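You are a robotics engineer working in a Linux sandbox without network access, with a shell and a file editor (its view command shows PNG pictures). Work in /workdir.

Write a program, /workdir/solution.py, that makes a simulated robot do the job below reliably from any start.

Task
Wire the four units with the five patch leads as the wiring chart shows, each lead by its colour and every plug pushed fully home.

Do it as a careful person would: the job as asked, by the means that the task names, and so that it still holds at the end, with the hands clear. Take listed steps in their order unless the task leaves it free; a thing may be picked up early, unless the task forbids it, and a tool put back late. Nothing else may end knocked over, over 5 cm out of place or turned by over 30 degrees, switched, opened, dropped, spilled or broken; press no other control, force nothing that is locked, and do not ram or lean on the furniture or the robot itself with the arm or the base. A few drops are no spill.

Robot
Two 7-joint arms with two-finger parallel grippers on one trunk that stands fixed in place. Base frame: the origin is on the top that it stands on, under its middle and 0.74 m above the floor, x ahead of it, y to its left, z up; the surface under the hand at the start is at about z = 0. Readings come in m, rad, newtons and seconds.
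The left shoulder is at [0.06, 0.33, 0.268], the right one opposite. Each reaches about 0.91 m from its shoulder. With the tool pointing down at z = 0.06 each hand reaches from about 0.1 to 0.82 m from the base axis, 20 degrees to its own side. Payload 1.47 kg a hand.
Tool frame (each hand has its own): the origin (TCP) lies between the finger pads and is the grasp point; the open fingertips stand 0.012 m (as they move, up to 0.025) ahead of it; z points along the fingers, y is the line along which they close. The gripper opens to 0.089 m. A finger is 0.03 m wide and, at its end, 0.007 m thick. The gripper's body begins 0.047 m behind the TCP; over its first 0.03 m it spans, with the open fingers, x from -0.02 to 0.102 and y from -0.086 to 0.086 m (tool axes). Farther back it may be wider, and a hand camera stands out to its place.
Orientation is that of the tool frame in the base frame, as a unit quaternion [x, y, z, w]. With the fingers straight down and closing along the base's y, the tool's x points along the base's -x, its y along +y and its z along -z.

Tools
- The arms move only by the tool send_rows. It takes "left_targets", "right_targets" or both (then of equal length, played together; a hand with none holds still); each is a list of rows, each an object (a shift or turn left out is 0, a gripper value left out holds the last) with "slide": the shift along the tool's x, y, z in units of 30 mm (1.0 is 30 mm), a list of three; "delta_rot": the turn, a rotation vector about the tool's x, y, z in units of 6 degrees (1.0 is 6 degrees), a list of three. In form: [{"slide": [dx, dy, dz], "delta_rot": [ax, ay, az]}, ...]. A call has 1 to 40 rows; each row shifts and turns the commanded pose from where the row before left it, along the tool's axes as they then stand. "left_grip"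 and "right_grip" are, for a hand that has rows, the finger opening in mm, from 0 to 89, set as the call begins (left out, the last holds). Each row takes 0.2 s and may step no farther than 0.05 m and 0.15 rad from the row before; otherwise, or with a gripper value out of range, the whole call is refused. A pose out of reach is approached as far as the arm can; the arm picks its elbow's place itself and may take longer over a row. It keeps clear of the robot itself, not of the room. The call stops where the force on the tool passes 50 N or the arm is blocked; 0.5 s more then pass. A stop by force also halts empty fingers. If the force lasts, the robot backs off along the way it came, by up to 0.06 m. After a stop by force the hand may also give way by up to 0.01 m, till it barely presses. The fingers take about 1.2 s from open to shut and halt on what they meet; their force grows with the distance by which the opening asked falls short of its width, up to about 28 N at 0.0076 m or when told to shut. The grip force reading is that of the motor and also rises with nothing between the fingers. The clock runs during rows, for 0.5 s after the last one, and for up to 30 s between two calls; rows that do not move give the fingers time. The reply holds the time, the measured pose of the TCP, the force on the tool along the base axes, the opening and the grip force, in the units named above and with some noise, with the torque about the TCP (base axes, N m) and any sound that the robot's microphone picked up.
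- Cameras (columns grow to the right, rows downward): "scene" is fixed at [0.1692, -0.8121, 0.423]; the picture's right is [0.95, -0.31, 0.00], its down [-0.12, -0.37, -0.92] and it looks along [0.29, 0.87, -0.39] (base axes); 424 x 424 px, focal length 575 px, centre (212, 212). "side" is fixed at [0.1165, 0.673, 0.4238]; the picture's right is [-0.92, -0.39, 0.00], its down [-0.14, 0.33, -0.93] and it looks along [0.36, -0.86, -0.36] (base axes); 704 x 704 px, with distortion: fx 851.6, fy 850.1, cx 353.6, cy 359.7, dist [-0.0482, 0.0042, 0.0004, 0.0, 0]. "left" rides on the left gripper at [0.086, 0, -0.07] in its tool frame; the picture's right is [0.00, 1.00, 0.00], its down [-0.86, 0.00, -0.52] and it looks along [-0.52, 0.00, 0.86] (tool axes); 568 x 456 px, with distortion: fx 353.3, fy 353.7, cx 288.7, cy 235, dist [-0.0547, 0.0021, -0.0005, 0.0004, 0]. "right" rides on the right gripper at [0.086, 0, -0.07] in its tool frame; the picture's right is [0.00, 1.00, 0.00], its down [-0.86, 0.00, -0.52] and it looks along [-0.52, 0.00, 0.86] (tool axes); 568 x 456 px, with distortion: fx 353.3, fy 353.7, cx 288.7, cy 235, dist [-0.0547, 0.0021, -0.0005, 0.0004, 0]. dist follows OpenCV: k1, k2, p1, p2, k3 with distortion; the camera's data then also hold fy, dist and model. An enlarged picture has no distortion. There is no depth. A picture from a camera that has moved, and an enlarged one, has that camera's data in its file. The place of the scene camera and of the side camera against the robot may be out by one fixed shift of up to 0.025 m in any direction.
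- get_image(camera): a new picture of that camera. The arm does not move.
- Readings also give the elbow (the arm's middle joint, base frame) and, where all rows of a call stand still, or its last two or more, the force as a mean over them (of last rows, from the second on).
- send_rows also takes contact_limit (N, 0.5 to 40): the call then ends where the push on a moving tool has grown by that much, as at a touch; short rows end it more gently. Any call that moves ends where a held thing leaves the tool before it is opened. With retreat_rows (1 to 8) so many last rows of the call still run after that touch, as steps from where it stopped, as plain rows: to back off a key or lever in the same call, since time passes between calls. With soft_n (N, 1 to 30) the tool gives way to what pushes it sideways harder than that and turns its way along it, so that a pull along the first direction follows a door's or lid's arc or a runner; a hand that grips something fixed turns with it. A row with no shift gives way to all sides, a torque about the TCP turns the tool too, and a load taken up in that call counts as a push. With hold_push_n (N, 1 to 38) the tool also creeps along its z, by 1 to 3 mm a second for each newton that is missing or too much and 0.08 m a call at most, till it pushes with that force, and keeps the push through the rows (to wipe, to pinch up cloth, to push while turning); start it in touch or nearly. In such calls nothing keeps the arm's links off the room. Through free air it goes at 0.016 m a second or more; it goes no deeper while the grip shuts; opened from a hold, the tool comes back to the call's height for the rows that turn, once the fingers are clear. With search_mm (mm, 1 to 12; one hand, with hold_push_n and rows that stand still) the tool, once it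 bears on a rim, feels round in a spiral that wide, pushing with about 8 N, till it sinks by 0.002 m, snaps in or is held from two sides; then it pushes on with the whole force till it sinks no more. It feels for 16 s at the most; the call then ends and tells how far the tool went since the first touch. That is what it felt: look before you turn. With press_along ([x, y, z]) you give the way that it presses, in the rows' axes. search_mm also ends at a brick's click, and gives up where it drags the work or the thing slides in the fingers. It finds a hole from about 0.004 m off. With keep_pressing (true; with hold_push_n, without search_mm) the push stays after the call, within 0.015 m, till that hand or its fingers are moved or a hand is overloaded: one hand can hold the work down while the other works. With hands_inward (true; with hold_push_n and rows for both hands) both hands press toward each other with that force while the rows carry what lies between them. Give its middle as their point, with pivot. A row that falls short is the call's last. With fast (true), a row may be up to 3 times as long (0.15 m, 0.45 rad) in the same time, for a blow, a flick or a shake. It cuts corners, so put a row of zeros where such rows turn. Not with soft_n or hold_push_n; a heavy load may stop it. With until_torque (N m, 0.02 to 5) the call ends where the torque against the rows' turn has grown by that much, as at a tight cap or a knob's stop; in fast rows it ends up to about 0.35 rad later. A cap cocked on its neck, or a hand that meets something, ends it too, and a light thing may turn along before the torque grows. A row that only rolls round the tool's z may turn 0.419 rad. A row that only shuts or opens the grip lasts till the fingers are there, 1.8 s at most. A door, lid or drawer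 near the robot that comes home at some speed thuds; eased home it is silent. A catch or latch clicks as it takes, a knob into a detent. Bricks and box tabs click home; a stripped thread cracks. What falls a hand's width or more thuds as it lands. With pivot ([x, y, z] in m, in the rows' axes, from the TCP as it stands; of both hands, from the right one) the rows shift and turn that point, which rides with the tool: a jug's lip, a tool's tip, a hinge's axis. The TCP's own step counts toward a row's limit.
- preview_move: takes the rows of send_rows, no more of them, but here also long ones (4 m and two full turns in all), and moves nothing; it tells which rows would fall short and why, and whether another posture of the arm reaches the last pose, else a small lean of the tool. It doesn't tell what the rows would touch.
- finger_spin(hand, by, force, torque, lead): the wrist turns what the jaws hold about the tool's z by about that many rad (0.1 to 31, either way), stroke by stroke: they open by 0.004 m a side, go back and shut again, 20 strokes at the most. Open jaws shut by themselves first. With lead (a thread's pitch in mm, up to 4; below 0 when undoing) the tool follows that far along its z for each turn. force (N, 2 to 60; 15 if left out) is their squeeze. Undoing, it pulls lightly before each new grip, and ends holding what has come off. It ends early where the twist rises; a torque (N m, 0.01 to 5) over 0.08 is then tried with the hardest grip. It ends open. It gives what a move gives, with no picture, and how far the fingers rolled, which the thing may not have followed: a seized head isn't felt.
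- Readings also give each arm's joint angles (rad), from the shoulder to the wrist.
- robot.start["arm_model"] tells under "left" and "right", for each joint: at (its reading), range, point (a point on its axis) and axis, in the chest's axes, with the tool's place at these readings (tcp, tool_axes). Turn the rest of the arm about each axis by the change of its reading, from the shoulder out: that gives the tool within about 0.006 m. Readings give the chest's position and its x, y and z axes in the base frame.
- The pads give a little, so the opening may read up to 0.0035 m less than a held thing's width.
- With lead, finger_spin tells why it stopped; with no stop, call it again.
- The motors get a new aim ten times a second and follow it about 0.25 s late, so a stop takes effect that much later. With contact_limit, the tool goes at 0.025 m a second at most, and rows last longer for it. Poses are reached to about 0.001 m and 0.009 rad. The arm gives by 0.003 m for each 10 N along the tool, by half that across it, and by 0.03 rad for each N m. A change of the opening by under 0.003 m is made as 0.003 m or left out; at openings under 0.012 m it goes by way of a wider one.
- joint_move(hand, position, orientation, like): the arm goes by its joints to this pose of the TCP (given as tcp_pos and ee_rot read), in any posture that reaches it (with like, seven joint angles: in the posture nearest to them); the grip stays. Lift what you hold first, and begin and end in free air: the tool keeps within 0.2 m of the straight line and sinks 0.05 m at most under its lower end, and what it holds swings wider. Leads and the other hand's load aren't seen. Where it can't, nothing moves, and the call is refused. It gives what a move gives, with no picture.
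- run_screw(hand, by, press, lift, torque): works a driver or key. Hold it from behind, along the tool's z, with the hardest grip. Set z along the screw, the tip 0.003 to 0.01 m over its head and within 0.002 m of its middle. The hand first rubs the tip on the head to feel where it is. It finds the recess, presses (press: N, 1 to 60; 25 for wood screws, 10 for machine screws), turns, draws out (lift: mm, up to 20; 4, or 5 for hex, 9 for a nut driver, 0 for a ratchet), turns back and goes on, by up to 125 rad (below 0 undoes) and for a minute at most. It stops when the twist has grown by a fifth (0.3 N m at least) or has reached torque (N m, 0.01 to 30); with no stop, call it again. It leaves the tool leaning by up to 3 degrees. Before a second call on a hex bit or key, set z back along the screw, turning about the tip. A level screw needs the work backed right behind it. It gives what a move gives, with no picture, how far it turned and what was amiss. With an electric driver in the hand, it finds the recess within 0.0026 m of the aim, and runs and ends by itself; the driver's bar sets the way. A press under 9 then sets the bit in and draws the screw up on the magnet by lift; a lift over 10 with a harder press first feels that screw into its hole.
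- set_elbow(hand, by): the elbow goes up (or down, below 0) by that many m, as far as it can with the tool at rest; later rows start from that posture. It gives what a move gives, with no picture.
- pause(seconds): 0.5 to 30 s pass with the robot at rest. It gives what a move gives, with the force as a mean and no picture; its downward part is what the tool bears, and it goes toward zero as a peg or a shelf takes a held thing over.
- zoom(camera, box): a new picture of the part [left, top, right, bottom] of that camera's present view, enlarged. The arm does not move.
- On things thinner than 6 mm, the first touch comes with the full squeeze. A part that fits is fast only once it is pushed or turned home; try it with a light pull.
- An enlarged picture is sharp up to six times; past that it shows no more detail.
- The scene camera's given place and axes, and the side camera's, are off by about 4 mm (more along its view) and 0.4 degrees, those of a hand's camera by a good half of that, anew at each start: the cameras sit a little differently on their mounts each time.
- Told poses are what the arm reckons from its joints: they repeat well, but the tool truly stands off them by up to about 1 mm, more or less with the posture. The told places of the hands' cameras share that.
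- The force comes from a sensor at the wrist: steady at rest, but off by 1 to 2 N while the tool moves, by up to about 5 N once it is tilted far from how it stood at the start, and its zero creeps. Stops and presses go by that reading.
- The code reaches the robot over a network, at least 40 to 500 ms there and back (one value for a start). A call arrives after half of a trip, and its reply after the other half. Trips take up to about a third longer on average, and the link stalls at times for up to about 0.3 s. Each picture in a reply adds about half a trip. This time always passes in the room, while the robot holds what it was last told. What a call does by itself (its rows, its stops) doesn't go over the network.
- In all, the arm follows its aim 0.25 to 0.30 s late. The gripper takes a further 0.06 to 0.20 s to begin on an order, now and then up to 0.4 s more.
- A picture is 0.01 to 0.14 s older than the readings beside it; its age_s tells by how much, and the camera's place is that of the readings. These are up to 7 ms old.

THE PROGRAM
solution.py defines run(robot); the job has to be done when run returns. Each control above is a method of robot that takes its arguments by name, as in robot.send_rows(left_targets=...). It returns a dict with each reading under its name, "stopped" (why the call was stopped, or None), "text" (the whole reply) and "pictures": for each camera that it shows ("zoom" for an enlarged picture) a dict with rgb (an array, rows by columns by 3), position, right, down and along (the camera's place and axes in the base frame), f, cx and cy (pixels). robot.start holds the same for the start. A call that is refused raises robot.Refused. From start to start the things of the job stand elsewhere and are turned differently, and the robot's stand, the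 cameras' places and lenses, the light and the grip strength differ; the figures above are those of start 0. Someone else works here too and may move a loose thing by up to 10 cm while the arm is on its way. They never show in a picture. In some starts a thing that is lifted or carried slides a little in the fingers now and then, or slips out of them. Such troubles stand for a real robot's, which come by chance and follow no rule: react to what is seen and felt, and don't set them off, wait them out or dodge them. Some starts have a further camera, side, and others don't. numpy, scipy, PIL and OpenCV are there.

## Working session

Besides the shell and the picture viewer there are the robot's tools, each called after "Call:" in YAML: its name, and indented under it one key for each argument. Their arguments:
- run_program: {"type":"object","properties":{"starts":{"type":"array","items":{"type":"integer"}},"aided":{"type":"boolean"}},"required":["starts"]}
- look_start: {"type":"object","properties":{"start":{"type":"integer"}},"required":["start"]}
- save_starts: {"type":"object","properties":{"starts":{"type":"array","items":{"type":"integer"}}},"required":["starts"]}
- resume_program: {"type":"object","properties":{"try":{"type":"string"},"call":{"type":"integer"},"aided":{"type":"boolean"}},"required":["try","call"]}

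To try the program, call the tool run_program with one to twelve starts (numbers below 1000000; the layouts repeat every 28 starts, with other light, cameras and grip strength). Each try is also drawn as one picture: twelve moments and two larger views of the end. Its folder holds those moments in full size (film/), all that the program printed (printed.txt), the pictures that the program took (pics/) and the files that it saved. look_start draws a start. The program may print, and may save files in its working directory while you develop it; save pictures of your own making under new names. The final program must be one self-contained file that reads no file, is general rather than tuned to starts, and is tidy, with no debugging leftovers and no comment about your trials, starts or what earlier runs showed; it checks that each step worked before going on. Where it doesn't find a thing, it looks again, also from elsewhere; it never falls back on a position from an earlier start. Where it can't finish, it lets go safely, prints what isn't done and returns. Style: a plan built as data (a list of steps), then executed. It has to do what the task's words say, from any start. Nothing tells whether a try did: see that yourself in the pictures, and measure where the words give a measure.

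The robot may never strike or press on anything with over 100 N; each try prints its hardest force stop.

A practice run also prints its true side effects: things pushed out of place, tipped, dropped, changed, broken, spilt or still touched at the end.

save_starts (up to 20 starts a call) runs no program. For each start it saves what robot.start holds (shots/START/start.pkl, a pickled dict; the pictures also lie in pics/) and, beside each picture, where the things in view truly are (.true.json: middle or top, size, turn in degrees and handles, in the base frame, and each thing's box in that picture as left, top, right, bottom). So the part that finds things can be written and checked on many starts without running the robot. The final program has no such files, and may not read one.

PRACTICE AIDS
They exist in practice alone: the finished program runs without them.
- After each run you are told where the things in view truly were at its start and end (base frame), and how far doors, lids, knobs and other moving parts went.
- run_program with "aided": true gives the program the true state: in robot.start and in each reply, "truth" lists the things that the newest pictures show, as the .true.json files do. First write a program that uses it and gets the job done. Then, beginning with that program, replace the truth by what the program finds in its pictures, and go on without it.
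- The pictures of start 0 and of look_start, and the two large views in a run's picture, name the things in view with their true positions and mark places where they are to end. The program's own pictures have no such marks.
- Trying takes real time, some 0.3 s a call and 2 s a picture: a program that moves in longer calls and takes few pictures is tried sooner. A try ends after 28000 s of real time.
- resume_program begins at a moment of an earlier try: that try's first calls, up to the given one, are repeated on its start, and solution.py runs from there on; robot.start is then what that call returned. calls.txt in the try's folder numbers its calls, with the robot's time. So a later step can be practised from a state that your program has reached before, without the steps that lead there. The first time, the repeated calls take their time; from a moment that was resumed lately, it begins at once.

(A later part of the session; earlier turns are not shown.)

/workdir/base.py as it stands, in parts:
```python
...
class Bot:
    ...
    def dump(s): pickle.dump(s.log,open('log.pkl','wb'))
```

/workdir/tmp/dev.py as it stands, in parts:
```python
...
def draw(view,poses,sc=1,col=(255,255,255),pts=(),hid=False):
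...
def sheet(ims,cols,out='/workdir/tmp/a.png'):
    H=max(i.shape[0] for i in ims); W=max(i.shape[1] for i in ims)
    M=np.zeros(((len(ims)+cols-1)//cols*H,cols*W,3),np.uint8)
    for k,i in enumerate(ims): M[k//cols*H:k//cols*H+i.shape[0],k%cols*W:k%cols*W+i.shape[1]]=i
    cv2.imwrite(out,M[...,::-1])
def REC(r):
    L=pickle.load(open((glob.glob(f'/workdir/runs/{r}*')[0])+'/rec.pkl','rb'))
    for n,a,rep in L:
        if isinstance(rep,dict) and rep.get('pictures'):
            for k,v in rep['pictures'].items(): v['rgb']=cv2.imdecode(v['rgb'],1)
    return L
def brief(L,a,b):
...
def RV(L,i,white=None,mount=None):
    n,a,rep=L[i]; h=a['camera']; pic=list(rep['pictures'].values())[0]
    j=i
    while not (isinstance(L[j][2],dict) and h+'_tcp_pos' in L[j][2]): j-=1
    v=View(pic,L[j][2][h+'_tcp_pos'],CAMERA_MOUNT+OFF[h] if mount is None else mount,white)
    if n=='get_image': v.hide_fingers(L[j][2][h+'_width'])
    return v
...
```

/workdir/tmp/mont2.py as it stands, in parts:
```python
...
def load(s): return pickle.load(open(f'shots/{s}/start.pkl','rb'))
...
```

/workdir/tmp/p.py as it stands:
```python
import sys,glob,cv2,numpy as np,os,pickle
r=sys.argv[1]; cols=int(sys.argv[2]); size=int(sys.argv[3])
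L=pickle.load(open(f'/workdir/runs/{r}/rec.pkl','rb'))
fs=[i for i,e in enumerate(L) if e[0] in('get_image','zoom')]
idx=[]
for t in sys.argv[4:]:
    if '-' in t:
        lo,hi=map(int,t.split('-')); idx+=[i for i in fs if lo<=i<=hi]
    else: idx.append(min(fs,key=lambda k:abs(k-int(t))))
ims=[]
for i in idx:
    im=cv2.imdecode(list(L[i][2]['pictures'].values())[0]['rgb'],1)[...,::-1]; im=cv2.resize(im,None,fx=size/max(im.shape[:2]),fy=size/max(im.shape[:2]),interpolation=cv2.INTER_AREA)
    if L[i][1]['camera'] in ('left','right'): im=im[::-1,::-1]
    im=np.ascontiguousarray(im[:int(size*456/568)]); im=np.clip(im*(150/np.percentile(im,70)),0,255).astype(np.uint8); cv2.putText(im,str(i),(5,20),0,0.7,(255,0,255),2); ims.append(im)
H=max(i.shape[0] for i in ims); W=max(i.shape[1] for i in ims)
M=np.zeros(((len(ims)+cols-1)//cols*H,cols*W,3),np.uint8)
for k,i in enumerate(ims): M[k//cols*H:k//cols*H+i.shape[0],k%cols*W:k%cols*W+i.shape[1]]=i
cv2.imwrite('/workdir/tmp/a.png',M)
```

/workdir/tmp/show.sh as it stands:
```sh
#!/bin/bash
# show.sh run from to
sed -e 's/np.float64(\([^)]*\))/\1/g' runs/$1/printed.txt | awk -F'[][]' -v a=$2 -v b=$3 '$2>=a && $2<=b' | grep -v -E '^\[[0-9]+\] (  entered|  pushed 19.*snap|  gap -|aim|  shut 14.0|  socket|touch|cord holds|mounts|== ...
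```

```bash
cd /workdir; tmp/show.sh 012_start12 0 430 200 | head -120; python3 tmp/p.py 012_start12 3 560 405-425
```

```text
[24] rack [458.8 460.7] [ 177.9  108.2   64.2   20.3  -43.4  -87.4 -131.2 -195.2 -239.1 -283.3]
[33] loose red:(339 1 7.7 -8),(347 70 7.7 -12) orange:(430 107 8.0 -15),(370 31 7.5 -23) yellow:(407 169 8.0 -25),(436 228 6.6 -25) green:(403 -175 5.4 9),(398 -120 6.1 7) blue:(435 -260 5.2 -25),(405
[33] order ('green', 'blue', 'red', 'yellow', 'orange') 1.71 {'red': [set(), set()], 'orange': [set(), set()], 'yellow': [set(), set()], 'green': [set(), set()], 'blue': [set(), set()]}
[33] == plug_in green 1 50.9
[38] loose red:(339 1 6.2 -10),(347 70 7.7 -12) orange:(370 31 6.9 -25),(430 107 8.0 -15) yellow:(407 169 8.0 -25),(436 228 6.6 -25) green:(398 -120 6.4 9),(403 -176 6.4 9) blue:(406 -319 6.3 -28),(43
[40] take green [ 402.8 -176.1    6.4] 9.2 pitch 2.1 again [-0.2 -0.5 -0. ] -1.0 0.94 [6.0, 22.0, 19.5]
[42]   shut 14.1 [-0.1  0.2  0. ]
[49] == plug_in green 1 84.7
[53] loose red:(346 70 6.3 -13),(339 0 5.9 -6) orange:(370 31 6.2 -23),(430 106 7.6 -13) yellow:(407 169 8.0 -25),(436 228 6.6 -25) green:(403 -114 6.1 -55) blue:(435 -260 6.7 -27),(406 -319 6.4 -28)
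[55] take green [ 402.7 -113.5    6.1] -54.7 pitch 0.1 again [ 0.8 -0.2 -0. ] -0.2 0.98 [6.0, 22.0, 19.5]
[57]   shut 14.1 [-0.1  0.  -0.1]
[64] == plug_in blue 1 117.4
[68] loose red:(346 70 6.3 -13),(339 0 5.9 -6) orange:(370 31 6.2 -23),(430 106 7.6 -13) yellow:(407 169 8.0 -25),(436 228 6.6 -25) blue:(406 -320 5.3 -27),(435 -260 6.4 -26)
[70] take blue [ 435.2 -260.4    6.4] -25.6 pitch 1.6 again [ 0.1 -0.4  0. ] -0.3 0.77 [6.0, 22.0, 19.5]
[72]   shut 14.1 [ 0.  -0.1 -0.1]
[79] == plug_in blue 1 149.3
[83] loose red:(346 70 6.3 -13),(339 0 5.9 -6) orange:(370 31 6.2 -23),(430 106 7.6 -13) yellow:(407 169 8.0 -25),(436 228 6.6 -25) blue:(407 -316 6.5 -46)
[85] take blue [ 407.1 -316.4    6.5] -45.6 pitch 2.0 again [ 0.2 -0.1 -0. ] -0.0 1.0 [6.0, 22.0, 19.5]
[87]   shut 14.1 [ 0.1 -0.1 -0.2]
[98] == plug_in red 1 181.6
[102] loose red:(347 70 6.5 -12),(349 19 6.4 -15) orange:(430 107 7.3 -14),(370 31 6.5 -23) yellow:(408 169 7.0 -27),(436 228 6.9 -24)
[104] take red [346.7  70.1   6.5] -11.5 pitch 1.4 again [ 0.1 -0.1 -0. ] 0.4 1.0 [6.0, 22.0, 19.5]
[106]   shut 14.1 [-0.5  0.1  2.8]
[113] == plug_in red 1 216.2
[117] loose orange:(373 81 7.3 37),(391 52 6.7 32) yellow:(408 169 7.2 -27),(436 228 7.1 -28)
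[117] plug_in: no loose red plug is seen
[118] == plug_in red 2 221.6
[125] loose orange:(373 82 7.3 37),(391 52 7.2 33) yellow:(407 169 7.7 -25),(436 228 6.7 -25)
[132] loose orange:(373 82 6.4 38),(391 51 7.1 32) yellow:(407 169 6.8 -25),(436 229 6.3 -26)
[143] loose orange:(373 81 7.8 37),(391 51 7.7 33) yellow:(408 168 5.5 -26),(436 228 5.7 -26)
[143] plug_in: no loose red plug is seen
[144] == plug_in red 3 260.8
[152] loose orange:(373 81 7.6 37),(391 51 7.5 33) yellow:(407 169 7.9 -25),(436 228 6.8 -26)
[159] loose orange:(372 82 7.3 37),(391 51 6.9 32) yellow:(407 169 6.9 -25),(435 229 6.2 -25)
[170] loose orange:(373 81 6.9 37),(391 51 7.0 33) yellow:(408 169 5.7 -25),(436 228 6.0 -26)
[170] plug_in: no loose red plug is seen
[171] == plug_in red 4 300.9
[179] loose orange:(373 81 8.1 37),(391 52 8.2 33) yellow:(436 228 6.6 -25),(407 169 8.0 -25)
[186] loose orange:(373 82 6.4 37),(391 52 8.2 33) yellow:(407 169 6.8 -25),(435 229 6.2 -26)
[197] loose red:(298 -66 7.7 74) orange:(373 81 7.0 37),(391 51 7.0 32) yellow:(408 169 6.0 -26),(436 228 6.3 -26)
[202] loose orange:(373 81 7.2 37),(391 52 6.9 33) yellow:(408 169 6.8 -28),(436 228 6.3 -26)
[202] plug_in: no loose red plug is seen
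[203] == plug_in red 5 346.7
[210] loose red:(359 18 9.1 33) orange:(373 82 7.4 37),(391 52 7.4 33) yellow:(407 169 7.8 -26),(436 228 6.5 -25)
[215] loose orange:(373 81 6.7 37),(392 52 6.0 33) yellow:(407 169 7.4 -26),(436 229 6.6 -25)
[215] plug_in: no loose red plug is seen
[216] == plug_in red 6 366.4
[223] loose orange:(373 82 7.3 37),(391 52 7.2 33) yellow:(407 169 7.6 -25),(436 228 7.0 -26)
[230] loose orange:(373 81 7.3 37),(390 51 6.8 32) yellow:(408 169 6.9 -25),(435 229 6.2 -25)
[241] loose orange:(373 81 6.8 37),(391 51 6.7 33) yellow:(436 228 6.4 -26),(408 169 6.1 -26)
[241] plug_in: no loose red plug is seen
[242] == plug_in yellow 1 404.1
[246] loose orange:(373 81 6.7 37),(391 51 6.6 33) yellow:(408 169 6.2 -25),(436 228 6.2 -26)
[248] take yellow [436.1 228.1   6.2] -25.6 pitch 0.3 again [-0.  0.  0.] -0.1 1.0 [6.0, 22.0, 19.5]
[250]   shut 14.1 [0.1 0.  0.1]
[257] == plug_in yellow 1 437.8
[261] loose orange:(373 79 6.3 41),(390 52 6.8 37) yellow:(406 140 6.9 53)
[263] take yellow [406.1 140.1   6.9] 52.6 pitch 2.6 again [0. 0. 0.] -0.5 1.0 [6.0, 22.0, 19.5]
[265]   shut 14.1 [ 0.  -0.1  0. ]
[273] == plug_in orange 1 477.5
[277] loose red:(358 16 5.7 46) orange:(388 55 7.1 39),(372 77 6.9 39)
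[277] hindered [0.372 0.077 0.007] set() None left
[281] loose red:(358 17 7.1 44) orange:(372 77 6.7 39),(387 54 7.0 39)
[281] pull out orange 43 [338.6  50.4   2. ] 39
[285] cord width 3.2 [ 0.2  0.1 -0.3]
[288] lay down at [0.36  0.13  0.007] 0.003
[291] == plug_in orange 2 512.2
[295] loose red:(358 17 6.7 47) orange:(370 55 6.4 57),(339 126 6.7 43)
[297] take orange [338.9 126.1   6.7] 43.1 pitch 1.8 again [0.1 0.2 0. ] -0.0 1.0 [6.0, 22.0, 19.5]
[299]   shut 14.1 [-0.3  0.   0.1]
[306] == plug_in orange 1 542.8
[310] loose red:(358 18 6.8 45) orange:(370 56 6.6 57)
[310] hindered [0.37  0.056 0.007] {'green'} None left
[314] loose red:(358 18 6.3 44) orange:(369 56 7.3 57)
[314] pull out orange 143 [288.6   3.6   6. ] -84
[318] cord width 2.3 [ 0.4  0.6 -0.4]
[320] plug_in: the lead caught on something: stopped in row 15 (left hand): the force on the tool changed by as much as was asked; the commanded pose now lies on the row's line, as far along as the to
[323] == plug_in orange 2 574.7
[331] loose orange:(398 36 8.8 -16)
[335] loose orange:(398 36 8.0 -15)
[335] hindered [0.398 0.036 0.008] {'green', 'yellow'} None left
[339] loose red:(364 14 6.7 16) orange:(400 36 6.9 -16)
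[339] pull out orange 133 [272.1  66.8  10. ] -32
[343] cord width 2.7 [ 0.5  0.1 -0.4]
[346] lay down at [0.38  0.152 0.007] 0.426
[349] == plug_in orange 3 620.2
[353] loose red:(394 -46 6.6 13) orange:(368 112 5.5 -27)
[355] take orange [368.3 111.9   5.5] -27.2 pitch 0.4 again [0.6 0.2 0. ] -0.2 1.0 [6.0, 22.0, 19.5]
[357]   shut 14.1 [0.1 0.2 0. ]
[365] == check  1 649.3
[378] == plug_in red 1 665.6
[382] loose red:(394 -45 6.5 13)
[382] hindered [ 0.394 -0.045  0.006] {'green', 'orange', 'yellow'} None right
[386] loose red:(394 -45 6.5 13)
[386] pull out red 53 [342.  -55.1   2. ] 6
[390] cord width 3.2 [0.4 0.2 0.1]
[393] lay down at [ 0.29  -0.084  0.007] 0.011
[396] == plug_in red 2 704.9
[400] loose red:(299 -106 5.8 -14)
[402] take red [ 298.8 -105.7    5.8] -13.7 pitch 1.7 again [ 0.6 -0.4 -0. ] 0.2 1.0 [6.0, 22.0, 22.5]
[404]   shut 14.1 [-0.2 -0.3 -0.4]
[411] == check  2 738.6
```

View /workdir/runs/012_start12/film.png

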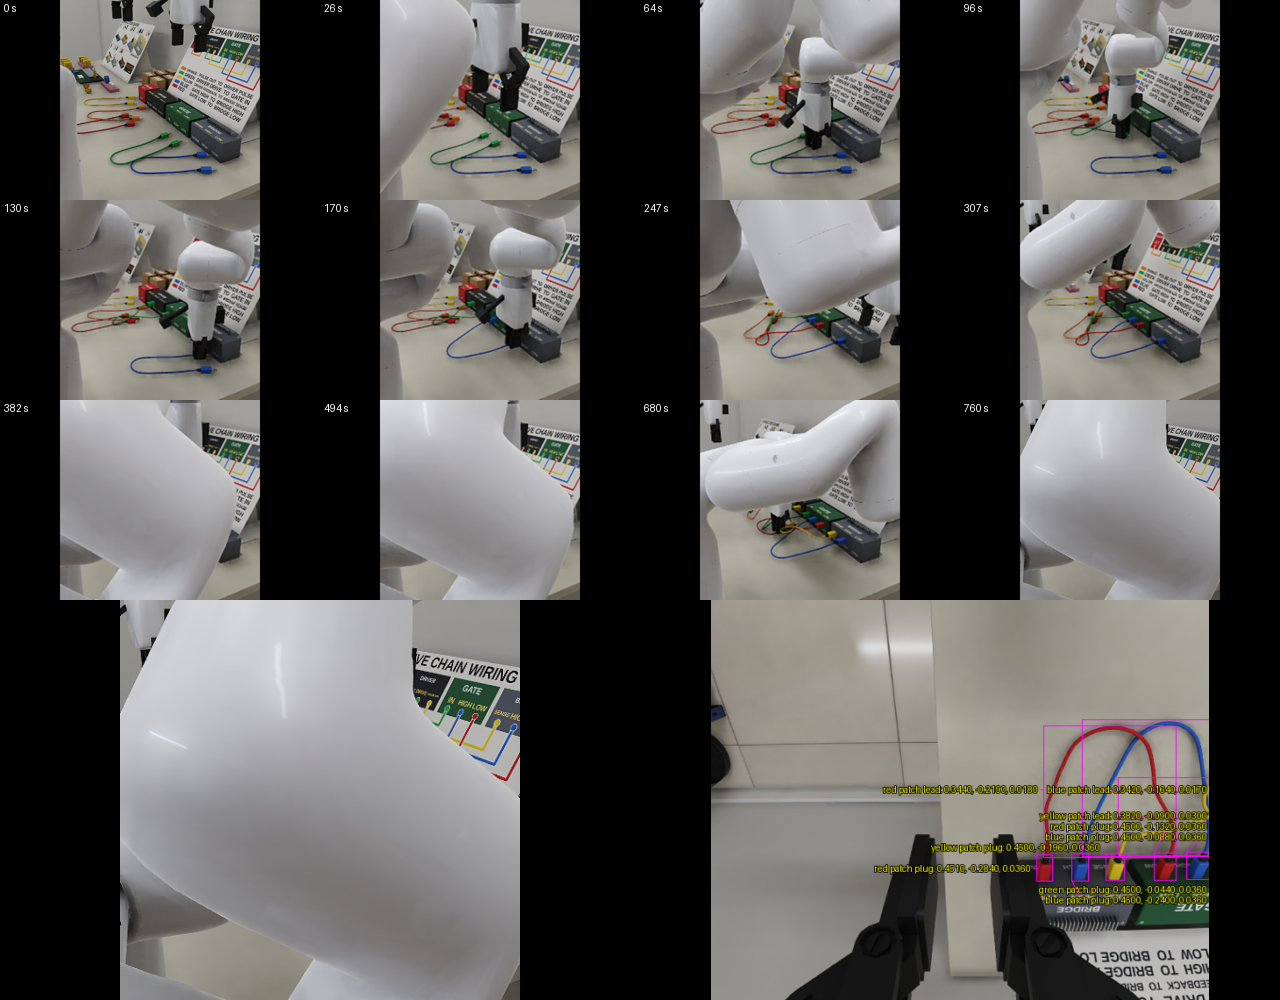

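```bash
cd /workdir; tmp/show.sh 012_start1 30 310 190 | grep -v '^\[[0-9]*\] loose' | head -90; ls runs/012_start1 runs/012_start1/film
```

```text
[33] order ('orange', 'blue', 'red', 'green', 'yellow') 0.99 {'red': [{'orange'}, set()], 'orange': [set(), set()], 'yellow': [set(), {'red'}], 'green': [set(), set()], 'blue': [set(), set()
[33] == plug_in orange 1 50.3
[39] take orange [411.6 109.4   6.1] 5.0 pitch 1.8 again [0.3 0.1 0. ] -0.2 1.0 [6.0, 22.0, 19.5]
[41]   shut 14.1 [-0.1  0.1  0.1]
[46]   pushed 19 left 10.2 -> 3.4 [-1.2  0.3  0.5] None stopped in row 10 
[47]   gap 3.0 [-6.3  0.  19.4] pitch -0.4 [-1.2  0.3  0.5]
[48]   pushed 25 left 3.0 -> -1.7 [-0.7  0.6  0.5] snap stopped in row 11 
[50] == plug_in orange 1 80.8
[56] take orange [421.4  43.1   6.1] -4.5 pitch 2.2 again [ 0.1 -0.5  0. ] -0.8 1.0 [6.0, 22.0, 19.5]
[58]   shut 14.1 [0.1 0.  0. ]
[65] == plug_in blue 1 107.7
[72] take blue [ 325.  -165.     5.7] -9.9 pitch 2.8 again [ 0.2  0.4 -0. ] 0.2 1.0 [6.0, 22.0, 19.5]
[74]   shut 14.1 [ 0.1  0.  -0.3]
[81] == plug_in blue 1 140.7
[87] take blue [ 332.8 -244.7    5.3] -51.3 pitch 1.4 again [-0.1  0.3 -0. ] 0.1 1.0 [6.0, 22.0, 19.5]
[89]   shut 14.1 [ 0.  -0.2  0. ]
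[96] == plug_in red 1 170.1
[102] take red [359.2  66.2   5.6] -38.3 pitch 1.8 again [-0.3  0.2 -0. ] -0.2 1.0 [6.0, 22.0, 19.5]
[104]   shut 14.1 [0.2 0.3 0.2]
[111] == plug_in red 1 206.0
[119] hindered [ 0.358 -0.091  0.006] {'green', 'red', 'blue'} None right
[119] == plug_in green 1 213.9
[125] take green [ 414.6 -186.5    5.2] -18.3 pitch 0.1 again [ 0.6  0.3 -0. ] -0.7 0.91 [6.0, 22.0, 19.5]
[127]   shut 14.1 [0.  0.  0.2]
[134] == plug_in green 1 244.5
[138] hindered [ 0.433 -0.125  0.006] {'red'} None right
[142] pull out green 163 [280.6 -68.2   6. ] 19
[146] cord width 3.6 [ 0.2 -0.4  0.1]
[147] plug_in: the lead caught on something: stopped in row 4 (right hand): the force on the tool changed by as much as was asked; the commanded pose now lies on the row's line, as far along
[150] == plug_in green 2 267.7
[161] hindered [ 0.367 -0.146  0.005] set() None left
[166] pull out green 98 [306.4 -69.9   2. ] -61
[169] plug_in: the fingers meet something over the green cord
[170] == plug_in green 3 302.2
[174] hindered [ 0.365 -0.148  0.006] set() None right
[178] pull out green 88 [312.7 -77.3   2. ] -59
[182] cord width 3.6 [ 0.4 -0.1  0.2]
[185] lay down at [ 0.33  -0.072  0.007] 0.004
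[188] == plug_in green 4 336.7
[196] hindered [ 0.297 -0.106  0.009] {'red'} None right
[200] pull out green 68 [277.1 -42.6  14. ] -66
[204] cord width 2.4 [0.1 0.1 0. ]
[207] lay down at [ 0.34  -0.051  0.007] 0.016
[210] == plug_in green 5 374.9
[215] hindered [ 0.357 -0.072  0.008] {'red'} None left
[220] pull out green 83 [276.  -50.3  14. ] -19
[224] cord width 2.7 [ 0.2 -0.4 -0.2]
[227] lay down at [ 0.33  -0.034  0.007] 0.004
[230] == plug_in green 6 419.6
[236] plug_in: no loose green plug is seen
[237] == plug_in red 2 434.1
[252] take red [297.  -84.7   5. ] -21.4 pitch -0.1 again [1.9 0.8 0. ] 1.2 1.0 [6.0, 22.0, 19.5]
[254]   shut 14.1 [-0.1  0.   0.1]
[255] plug_in: the lead caught on something: stopped in row 18 (right hand): the force on the tool changed by as much as was asked; the commanded pose now lies on the row's line, as far alon
[258] == plug_in red 3 482.3
[273] take red [ 413.5 -187.3    7.3] 11.5 pitch -0.1 again [ 0.3  0.4 -0. ] 0.3 1.0 [6.0, 22.0, 19.5]
[275]   shut 14.1 [ 0.   0.1 -0.4]
[276] plug_in: the lead caught on something: stopped in row 11 (right hand): the force on the tool changed by as much as was asked; the commanded pose now lies on the row's line, as far alon
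[279] == plug_in red 4 520.5
[291] hindered [ 0.342 -0.229  0.007] {'blue'} None right
[295] pull out red 78 [ 315.  -169.2   10. ] -103
[299] cord width 2.7 [ 0.2 -0.2 -0.1]
[301] plug_in: the lead caught on something: stopped in row 17 (right hand): the force on the tool changed by as much as was asked; the commanded pose now lies on the row's line, as far alon
[304] == plug_in red 5 568.1
[305] plug_in: the right hand did not get to [ 0.39 -0.28  0.22]: stopped in row 6 (right hand): the force on the tool passed its limit at 64 N (the readings are from after the stop); the co
[306] == plug_in red 6 571.7
[307] plug_in: the right hand did not get to [ 0.39 -0.28  0.22]: stopped in row 3 (right hand): the force on the tool passed its limit at 69 N (the readings are from after the stop); the co
[308] == plug_in green 1 574.6
runs/012_start1:
calls.txt
film
film.png
printed.txt
rec.pkl
solution.py

runs/012_start1/film:
00_0s.png
01_314s.png
02_1161s.png
03_2673s.png
04_4042s.png
05_6104s.png
06_9209s.png
07_11310s.png
08_13894s.png
09_17065s.png
10_20955s.png
11_25669s.png
```

```bash
cd /workdir; ls -la runs/012_start1; sed -n 298,312p runs/012_start1/calls.txt | cut -c1-420; grep -E '^\[(30[1-9]|31[0-9])\]' runs/012_start1/printed.txt | cut -c1-700 | head -12
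```

```text
total 611012
drwxr-xr-x  3 agent agent      4096 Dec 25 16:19 .
drwxr-xr-x 15 agent agent      4096 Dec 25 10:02 ..
-rw-r--r--  1 agent agent    438794 Jan  1  1970 calls.txt
drwxr-xr-x  2 agent agent      4096 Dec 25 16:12 film
-rw-r--r--  1 agent agent   1096558 Jan  1  1970 film.png
-rw-r--r--  1 agent agent    213974 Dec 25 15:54 printed.txt
-rw-r--r--  1 agent agent 623831647 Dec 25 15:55 rec.pkl
-rw-r--r--  1 agent agent     62612 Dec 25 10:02 solution.py
298 552.6 s send_rows
299 554.0 s send_rows
300 557.8 s send_rows
301 562.6 s send_rows
302 565.7 s send_rows
303 566.9 s send_rows
304 568.1 s send_rows
305 570.9 s send_rows
306 571.7 s send_rows
307 573.8 s send_rows
308 574.6 s send_rows
309 575.9 s send_rows
310 576.0 s get_image
311 578.5 s send_rows
312 578.6 s get_image
[301] plug_in: the lead caught on something: stopped in row 17 (right hand): the force on the tool changed by as much as was asked; the commanded pose now lies on the row's line, as far along as the tool got
[304] == plug_in red 5 568.1
[305] plug_in: the right hand did not get to [ 0.39 -0.28  0.22]: stopped in row 6 (right hand): the force on the tool passed its limit at 64 N (the readings are from after the stop); the commanded pose is now the measured one
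[306] == plug_in red 6 571.7
[307] plug_in: the right hand did not get to [ 0.39 -0.28  0.22]: stopped in row 3 (right hand): the force on the tool passed its limit at 69 N (the readings are from after the stop); the commanded pose is now the measured one
[308] == plug_in green 1 574.6
[315] loose red:(350 -166 6.7 17) yellow:(474 287 6.8 33),(510 232 7.0 33)
```

```bash
cd /workdir; cat > tmp/t15.py <<'E'
exec(open('/workdir/tmp/dev.py').read())
L=pickle.load(open('/workdir/runs/012_start1/rec.pkl','rb'))[:420]
pickle.dump(L,open('/workdir/runs/012_start1/rec.pkl','wb'))
brief(L,250,258); brief(L,274,279); brief(L,296,312)
E
python3 tmp/t15.py; python3 tmp/p.py 012_start1 3 560 99 113 117 249 310 312
```

```text
Traceback (most recent call last):
  File "/workdir/tmp/t15.py", line 2, in <module>
    L=pickle.load(open('/workdir/runs/012_start1/rec.pkl','rb'))[:420]
      ~~~~~~~~~~~^^^^^^^^^^^^^^^^^^^^^^^^^^^^^^^^^^^^^^^^^^^^^^^
EOFError: Ran out of input
Traceback (most recent call last):
  File "/workdir/tmp/p.py", line 3, in <module>
    L=pickle.load(open(f'/workdir/runs/{r}/rec.pkl','rb'))
EOFError: Ran out of input
```

View /workdir/tmp/a.png

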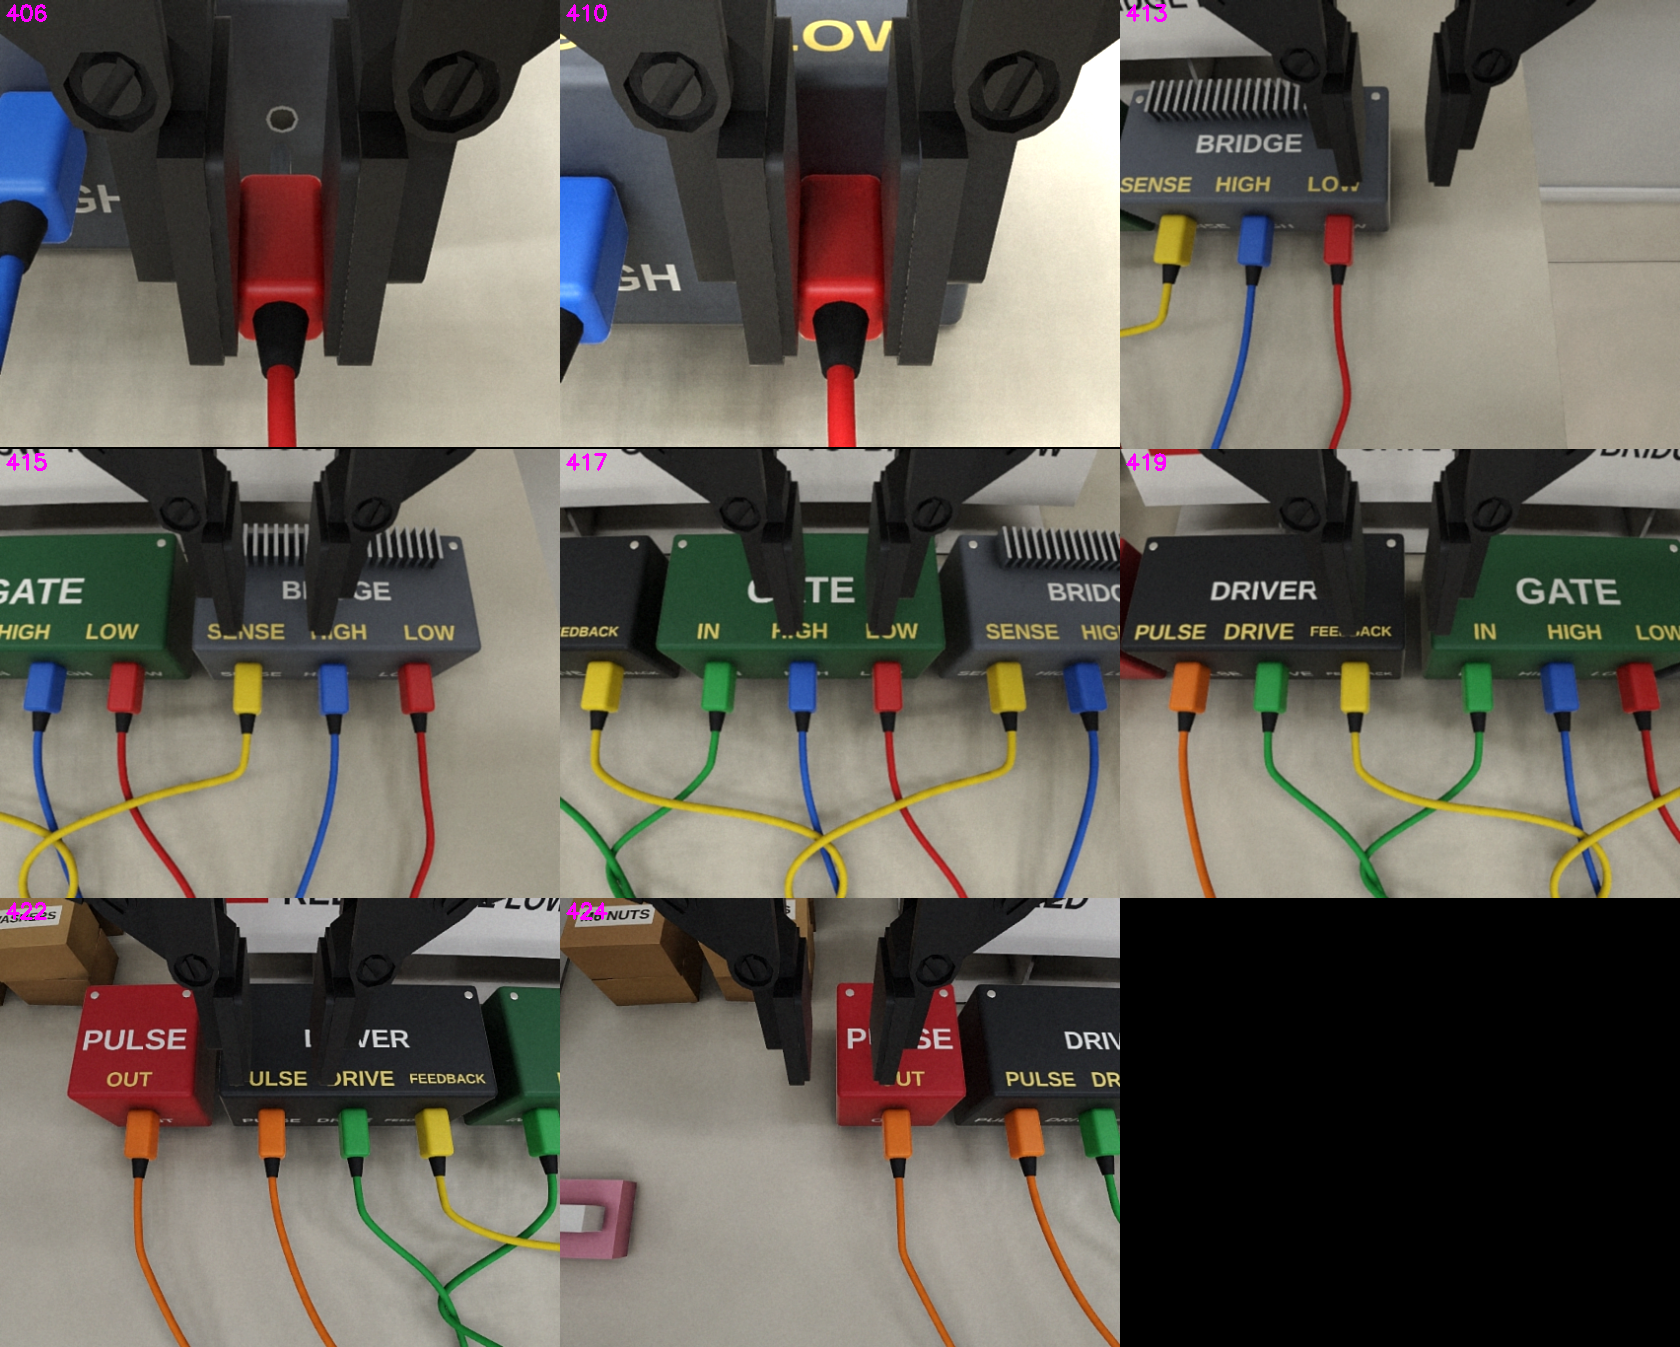

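```bash
cd /workdir; rm runs/012_start1/rec.pkl; cat > solution.py <<'E'
import numpy as np
def run(robot):
    s = robot.start
    for k in ('right_tcp_pos','right_ee_rot','right_ft_force','right_width','right_joint angles','right_elbow','left_tcp_pos'): print(k, s[k])
    for c in ('right','scene','side','left'):
        try: robot.get_image(camera=c)
        except Exception as e: print(c, e)
E
```

```text
(no output)
```

Call:
resume_program:
  try: "012_start1"
  call: 305

```text
start 1: the program ran to its end; ended at 572 s after 4 calls; force stops 1, the hardest at 64 N; side effects: patch red is still touched; picture: runs/013_start1/film.png
truly, at the start (base frame, m): orange patch lead middle [0.303, 0.066, 0.003]; orange patch plug middle [0.414, 0.109, 0.007], turned -85.0 degrees; orange patch plug middle [0.42, 0.044, 0.007], turned -84.0 degrees; green patch lead middle [0.306, -0.158, 0.004]; green patch plug middle [0.419, -0.122, 0.007], turned -89.0 degrees; green patch plug middle [0.42, -0.188, 0.007], turned -89.0 degrees; yellow patch lead middle [0.389, 0.222, 0.005]; yellow patch plug middle [0.476, 0.288, 0.007], turned -57.0 degrees; yellow patch plug middle [0.512, 0.233, 0.007], turned -57.0 degrees; blue patch lead middle [0.211, -0.178, 0.003]; blue patch plug middle [0.329, -0.165, 0.007], turned -100.0 degrees; blue patch plug middle [0.318, -0.23, 0.007], turned -100.0 degrees; red patch lead middle [0.226, 0.055, 0.004]; red patch plug middle [0.35, 0.048, 0.007], turned -105.0 degrees; red patch plug middle [0.319, -0.007, 0.007], turned -104.0 degrees; small parts carton middle [0.575, 0.258, 0.045], turned -88.0 degrees
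truly, at the end (base frame, m): orange patch lead middle [0.412, 0.044, 0.06]; orange patch plug middle [0.449, 0.172, 0.037], turned -72.0 degrees; orange patch plug middle [0.449, 0.102, 0.037], turned -70.0 degrees; green patch lead middle [0.408, -0.13, 0.046]; green patch plug middle [0.359, -0.068, 0.012], turned 52.0 degrees; green patch plug middle [0.449, -0.044, 0.036], turned -90.0 degrees; yellow patch lead middle [0.389, 0.222, 0.005]; yellow patch plug middle [0.476, 0.288, 0.007], turned -57.0 degrees; yellow patch plug middle [0.512, 0.233, 0.007], turned -57.0 degrees; blue patch lead middle [0.342, -0.162, 0.016]; blue patch plug middle [0.45, -0.088, 0.036], turned -90.0 degrees; blue patch plug middle [0.451, -0.24, 0.036], turned -90.0 degrees; red patch lead middle [0.392, -0.136, 0.13]; red patch plug middle [0.45, -0.129, 0.037], turned -99.0 degrees; red patch plug middle [0.369, -0.25, 0.143], turned -93.0 degrees; brass thumb nut middle [0.297, 0.379, 0.009], turned -90.0 degrees
right_tcp_pos [0.382, -0.2518, 0.194]
right_ee_rot [0.025, 0.993, -0.017, -0.118]
right_ft_force [3.2, 13.5, -10.5]
right_width 0.0888
right_joint angles [-1.342, 1.122, 1.95, 2.279, -0.805, 1.689, -2.066]
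right_elbow [0.166, -0.5681, 0.4131]
left_tcp_pos [0.2709, 0.3795, 0.2504]
```

```bash
cd /workdir; ls runs/013_start1/pics; python3 -c "
import cv2,glob,numpy as np
ims=[cv2.imread(f) for f in sorted(glob.glob('runs/013_start1/pics/*.png'))[-4:]]
ims=[cv2.resize(i,None,fx=560/i.shape[0],fy=560/i.shape[0]) for i in ims]
cv2.imwrite('tmp/a.png',np.hstack(ims[:3]))"
```

```text
349_right.json
349_right.png
350_scene.json
350_scene.png
351_side.json
351_side.png
352_left.json
352_left.png
```

View /workdir/tmp/a.png

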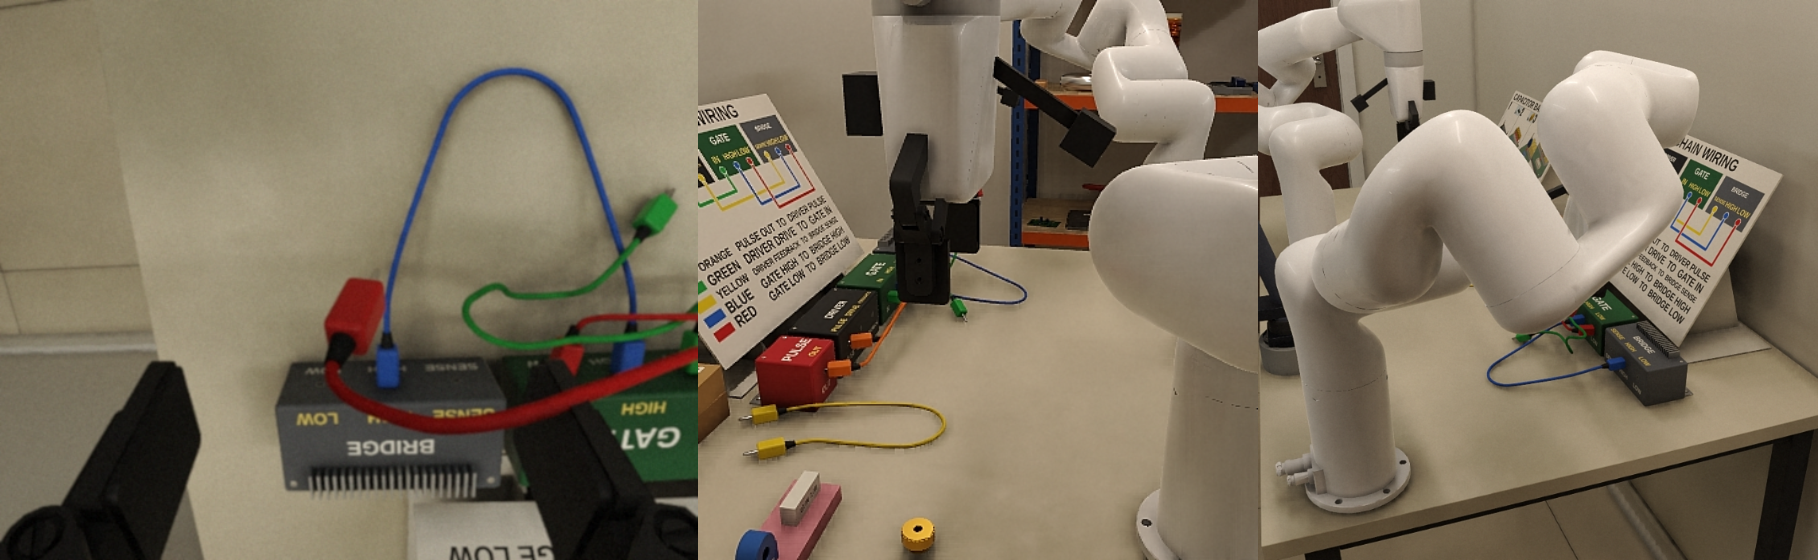

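```bash
cd /workdir; cat > tmp/t16.py <<'E'
exec(open('/workdir/tmp/dev.py').read())
PAL=np.array([[255,0,0],[255,140,0],[255,255,0],[0,200,0],[0,80,255],[0,0,0],[200,200,200],[120,0,120]],np.uint8)
ims=[]
for r,idx in (('012_start12',(30,)),('012_start17',(30,)),('012_start3',(30,))):
    L=REC(r)
    pics_=[i for i,e in enumerate(L) if e[0]=='get_image' and 26<i<34]
    print(pics_)
    v=RV(L,pics_[1])
    a=draw(v,[]); b=PAL[v.labels]
    ims+= [cv2.resize(x[0:300,100:480],None,fx=2.2,fy=2.2,interpolation=cv2.INTER_NEAREST) for x in (a,b)]
sheet(ims,2)
E
python3 tmp/t16.py
```

```text
[28, 30, 33]
[28, 30, 33]
[28, 30, 33]
```

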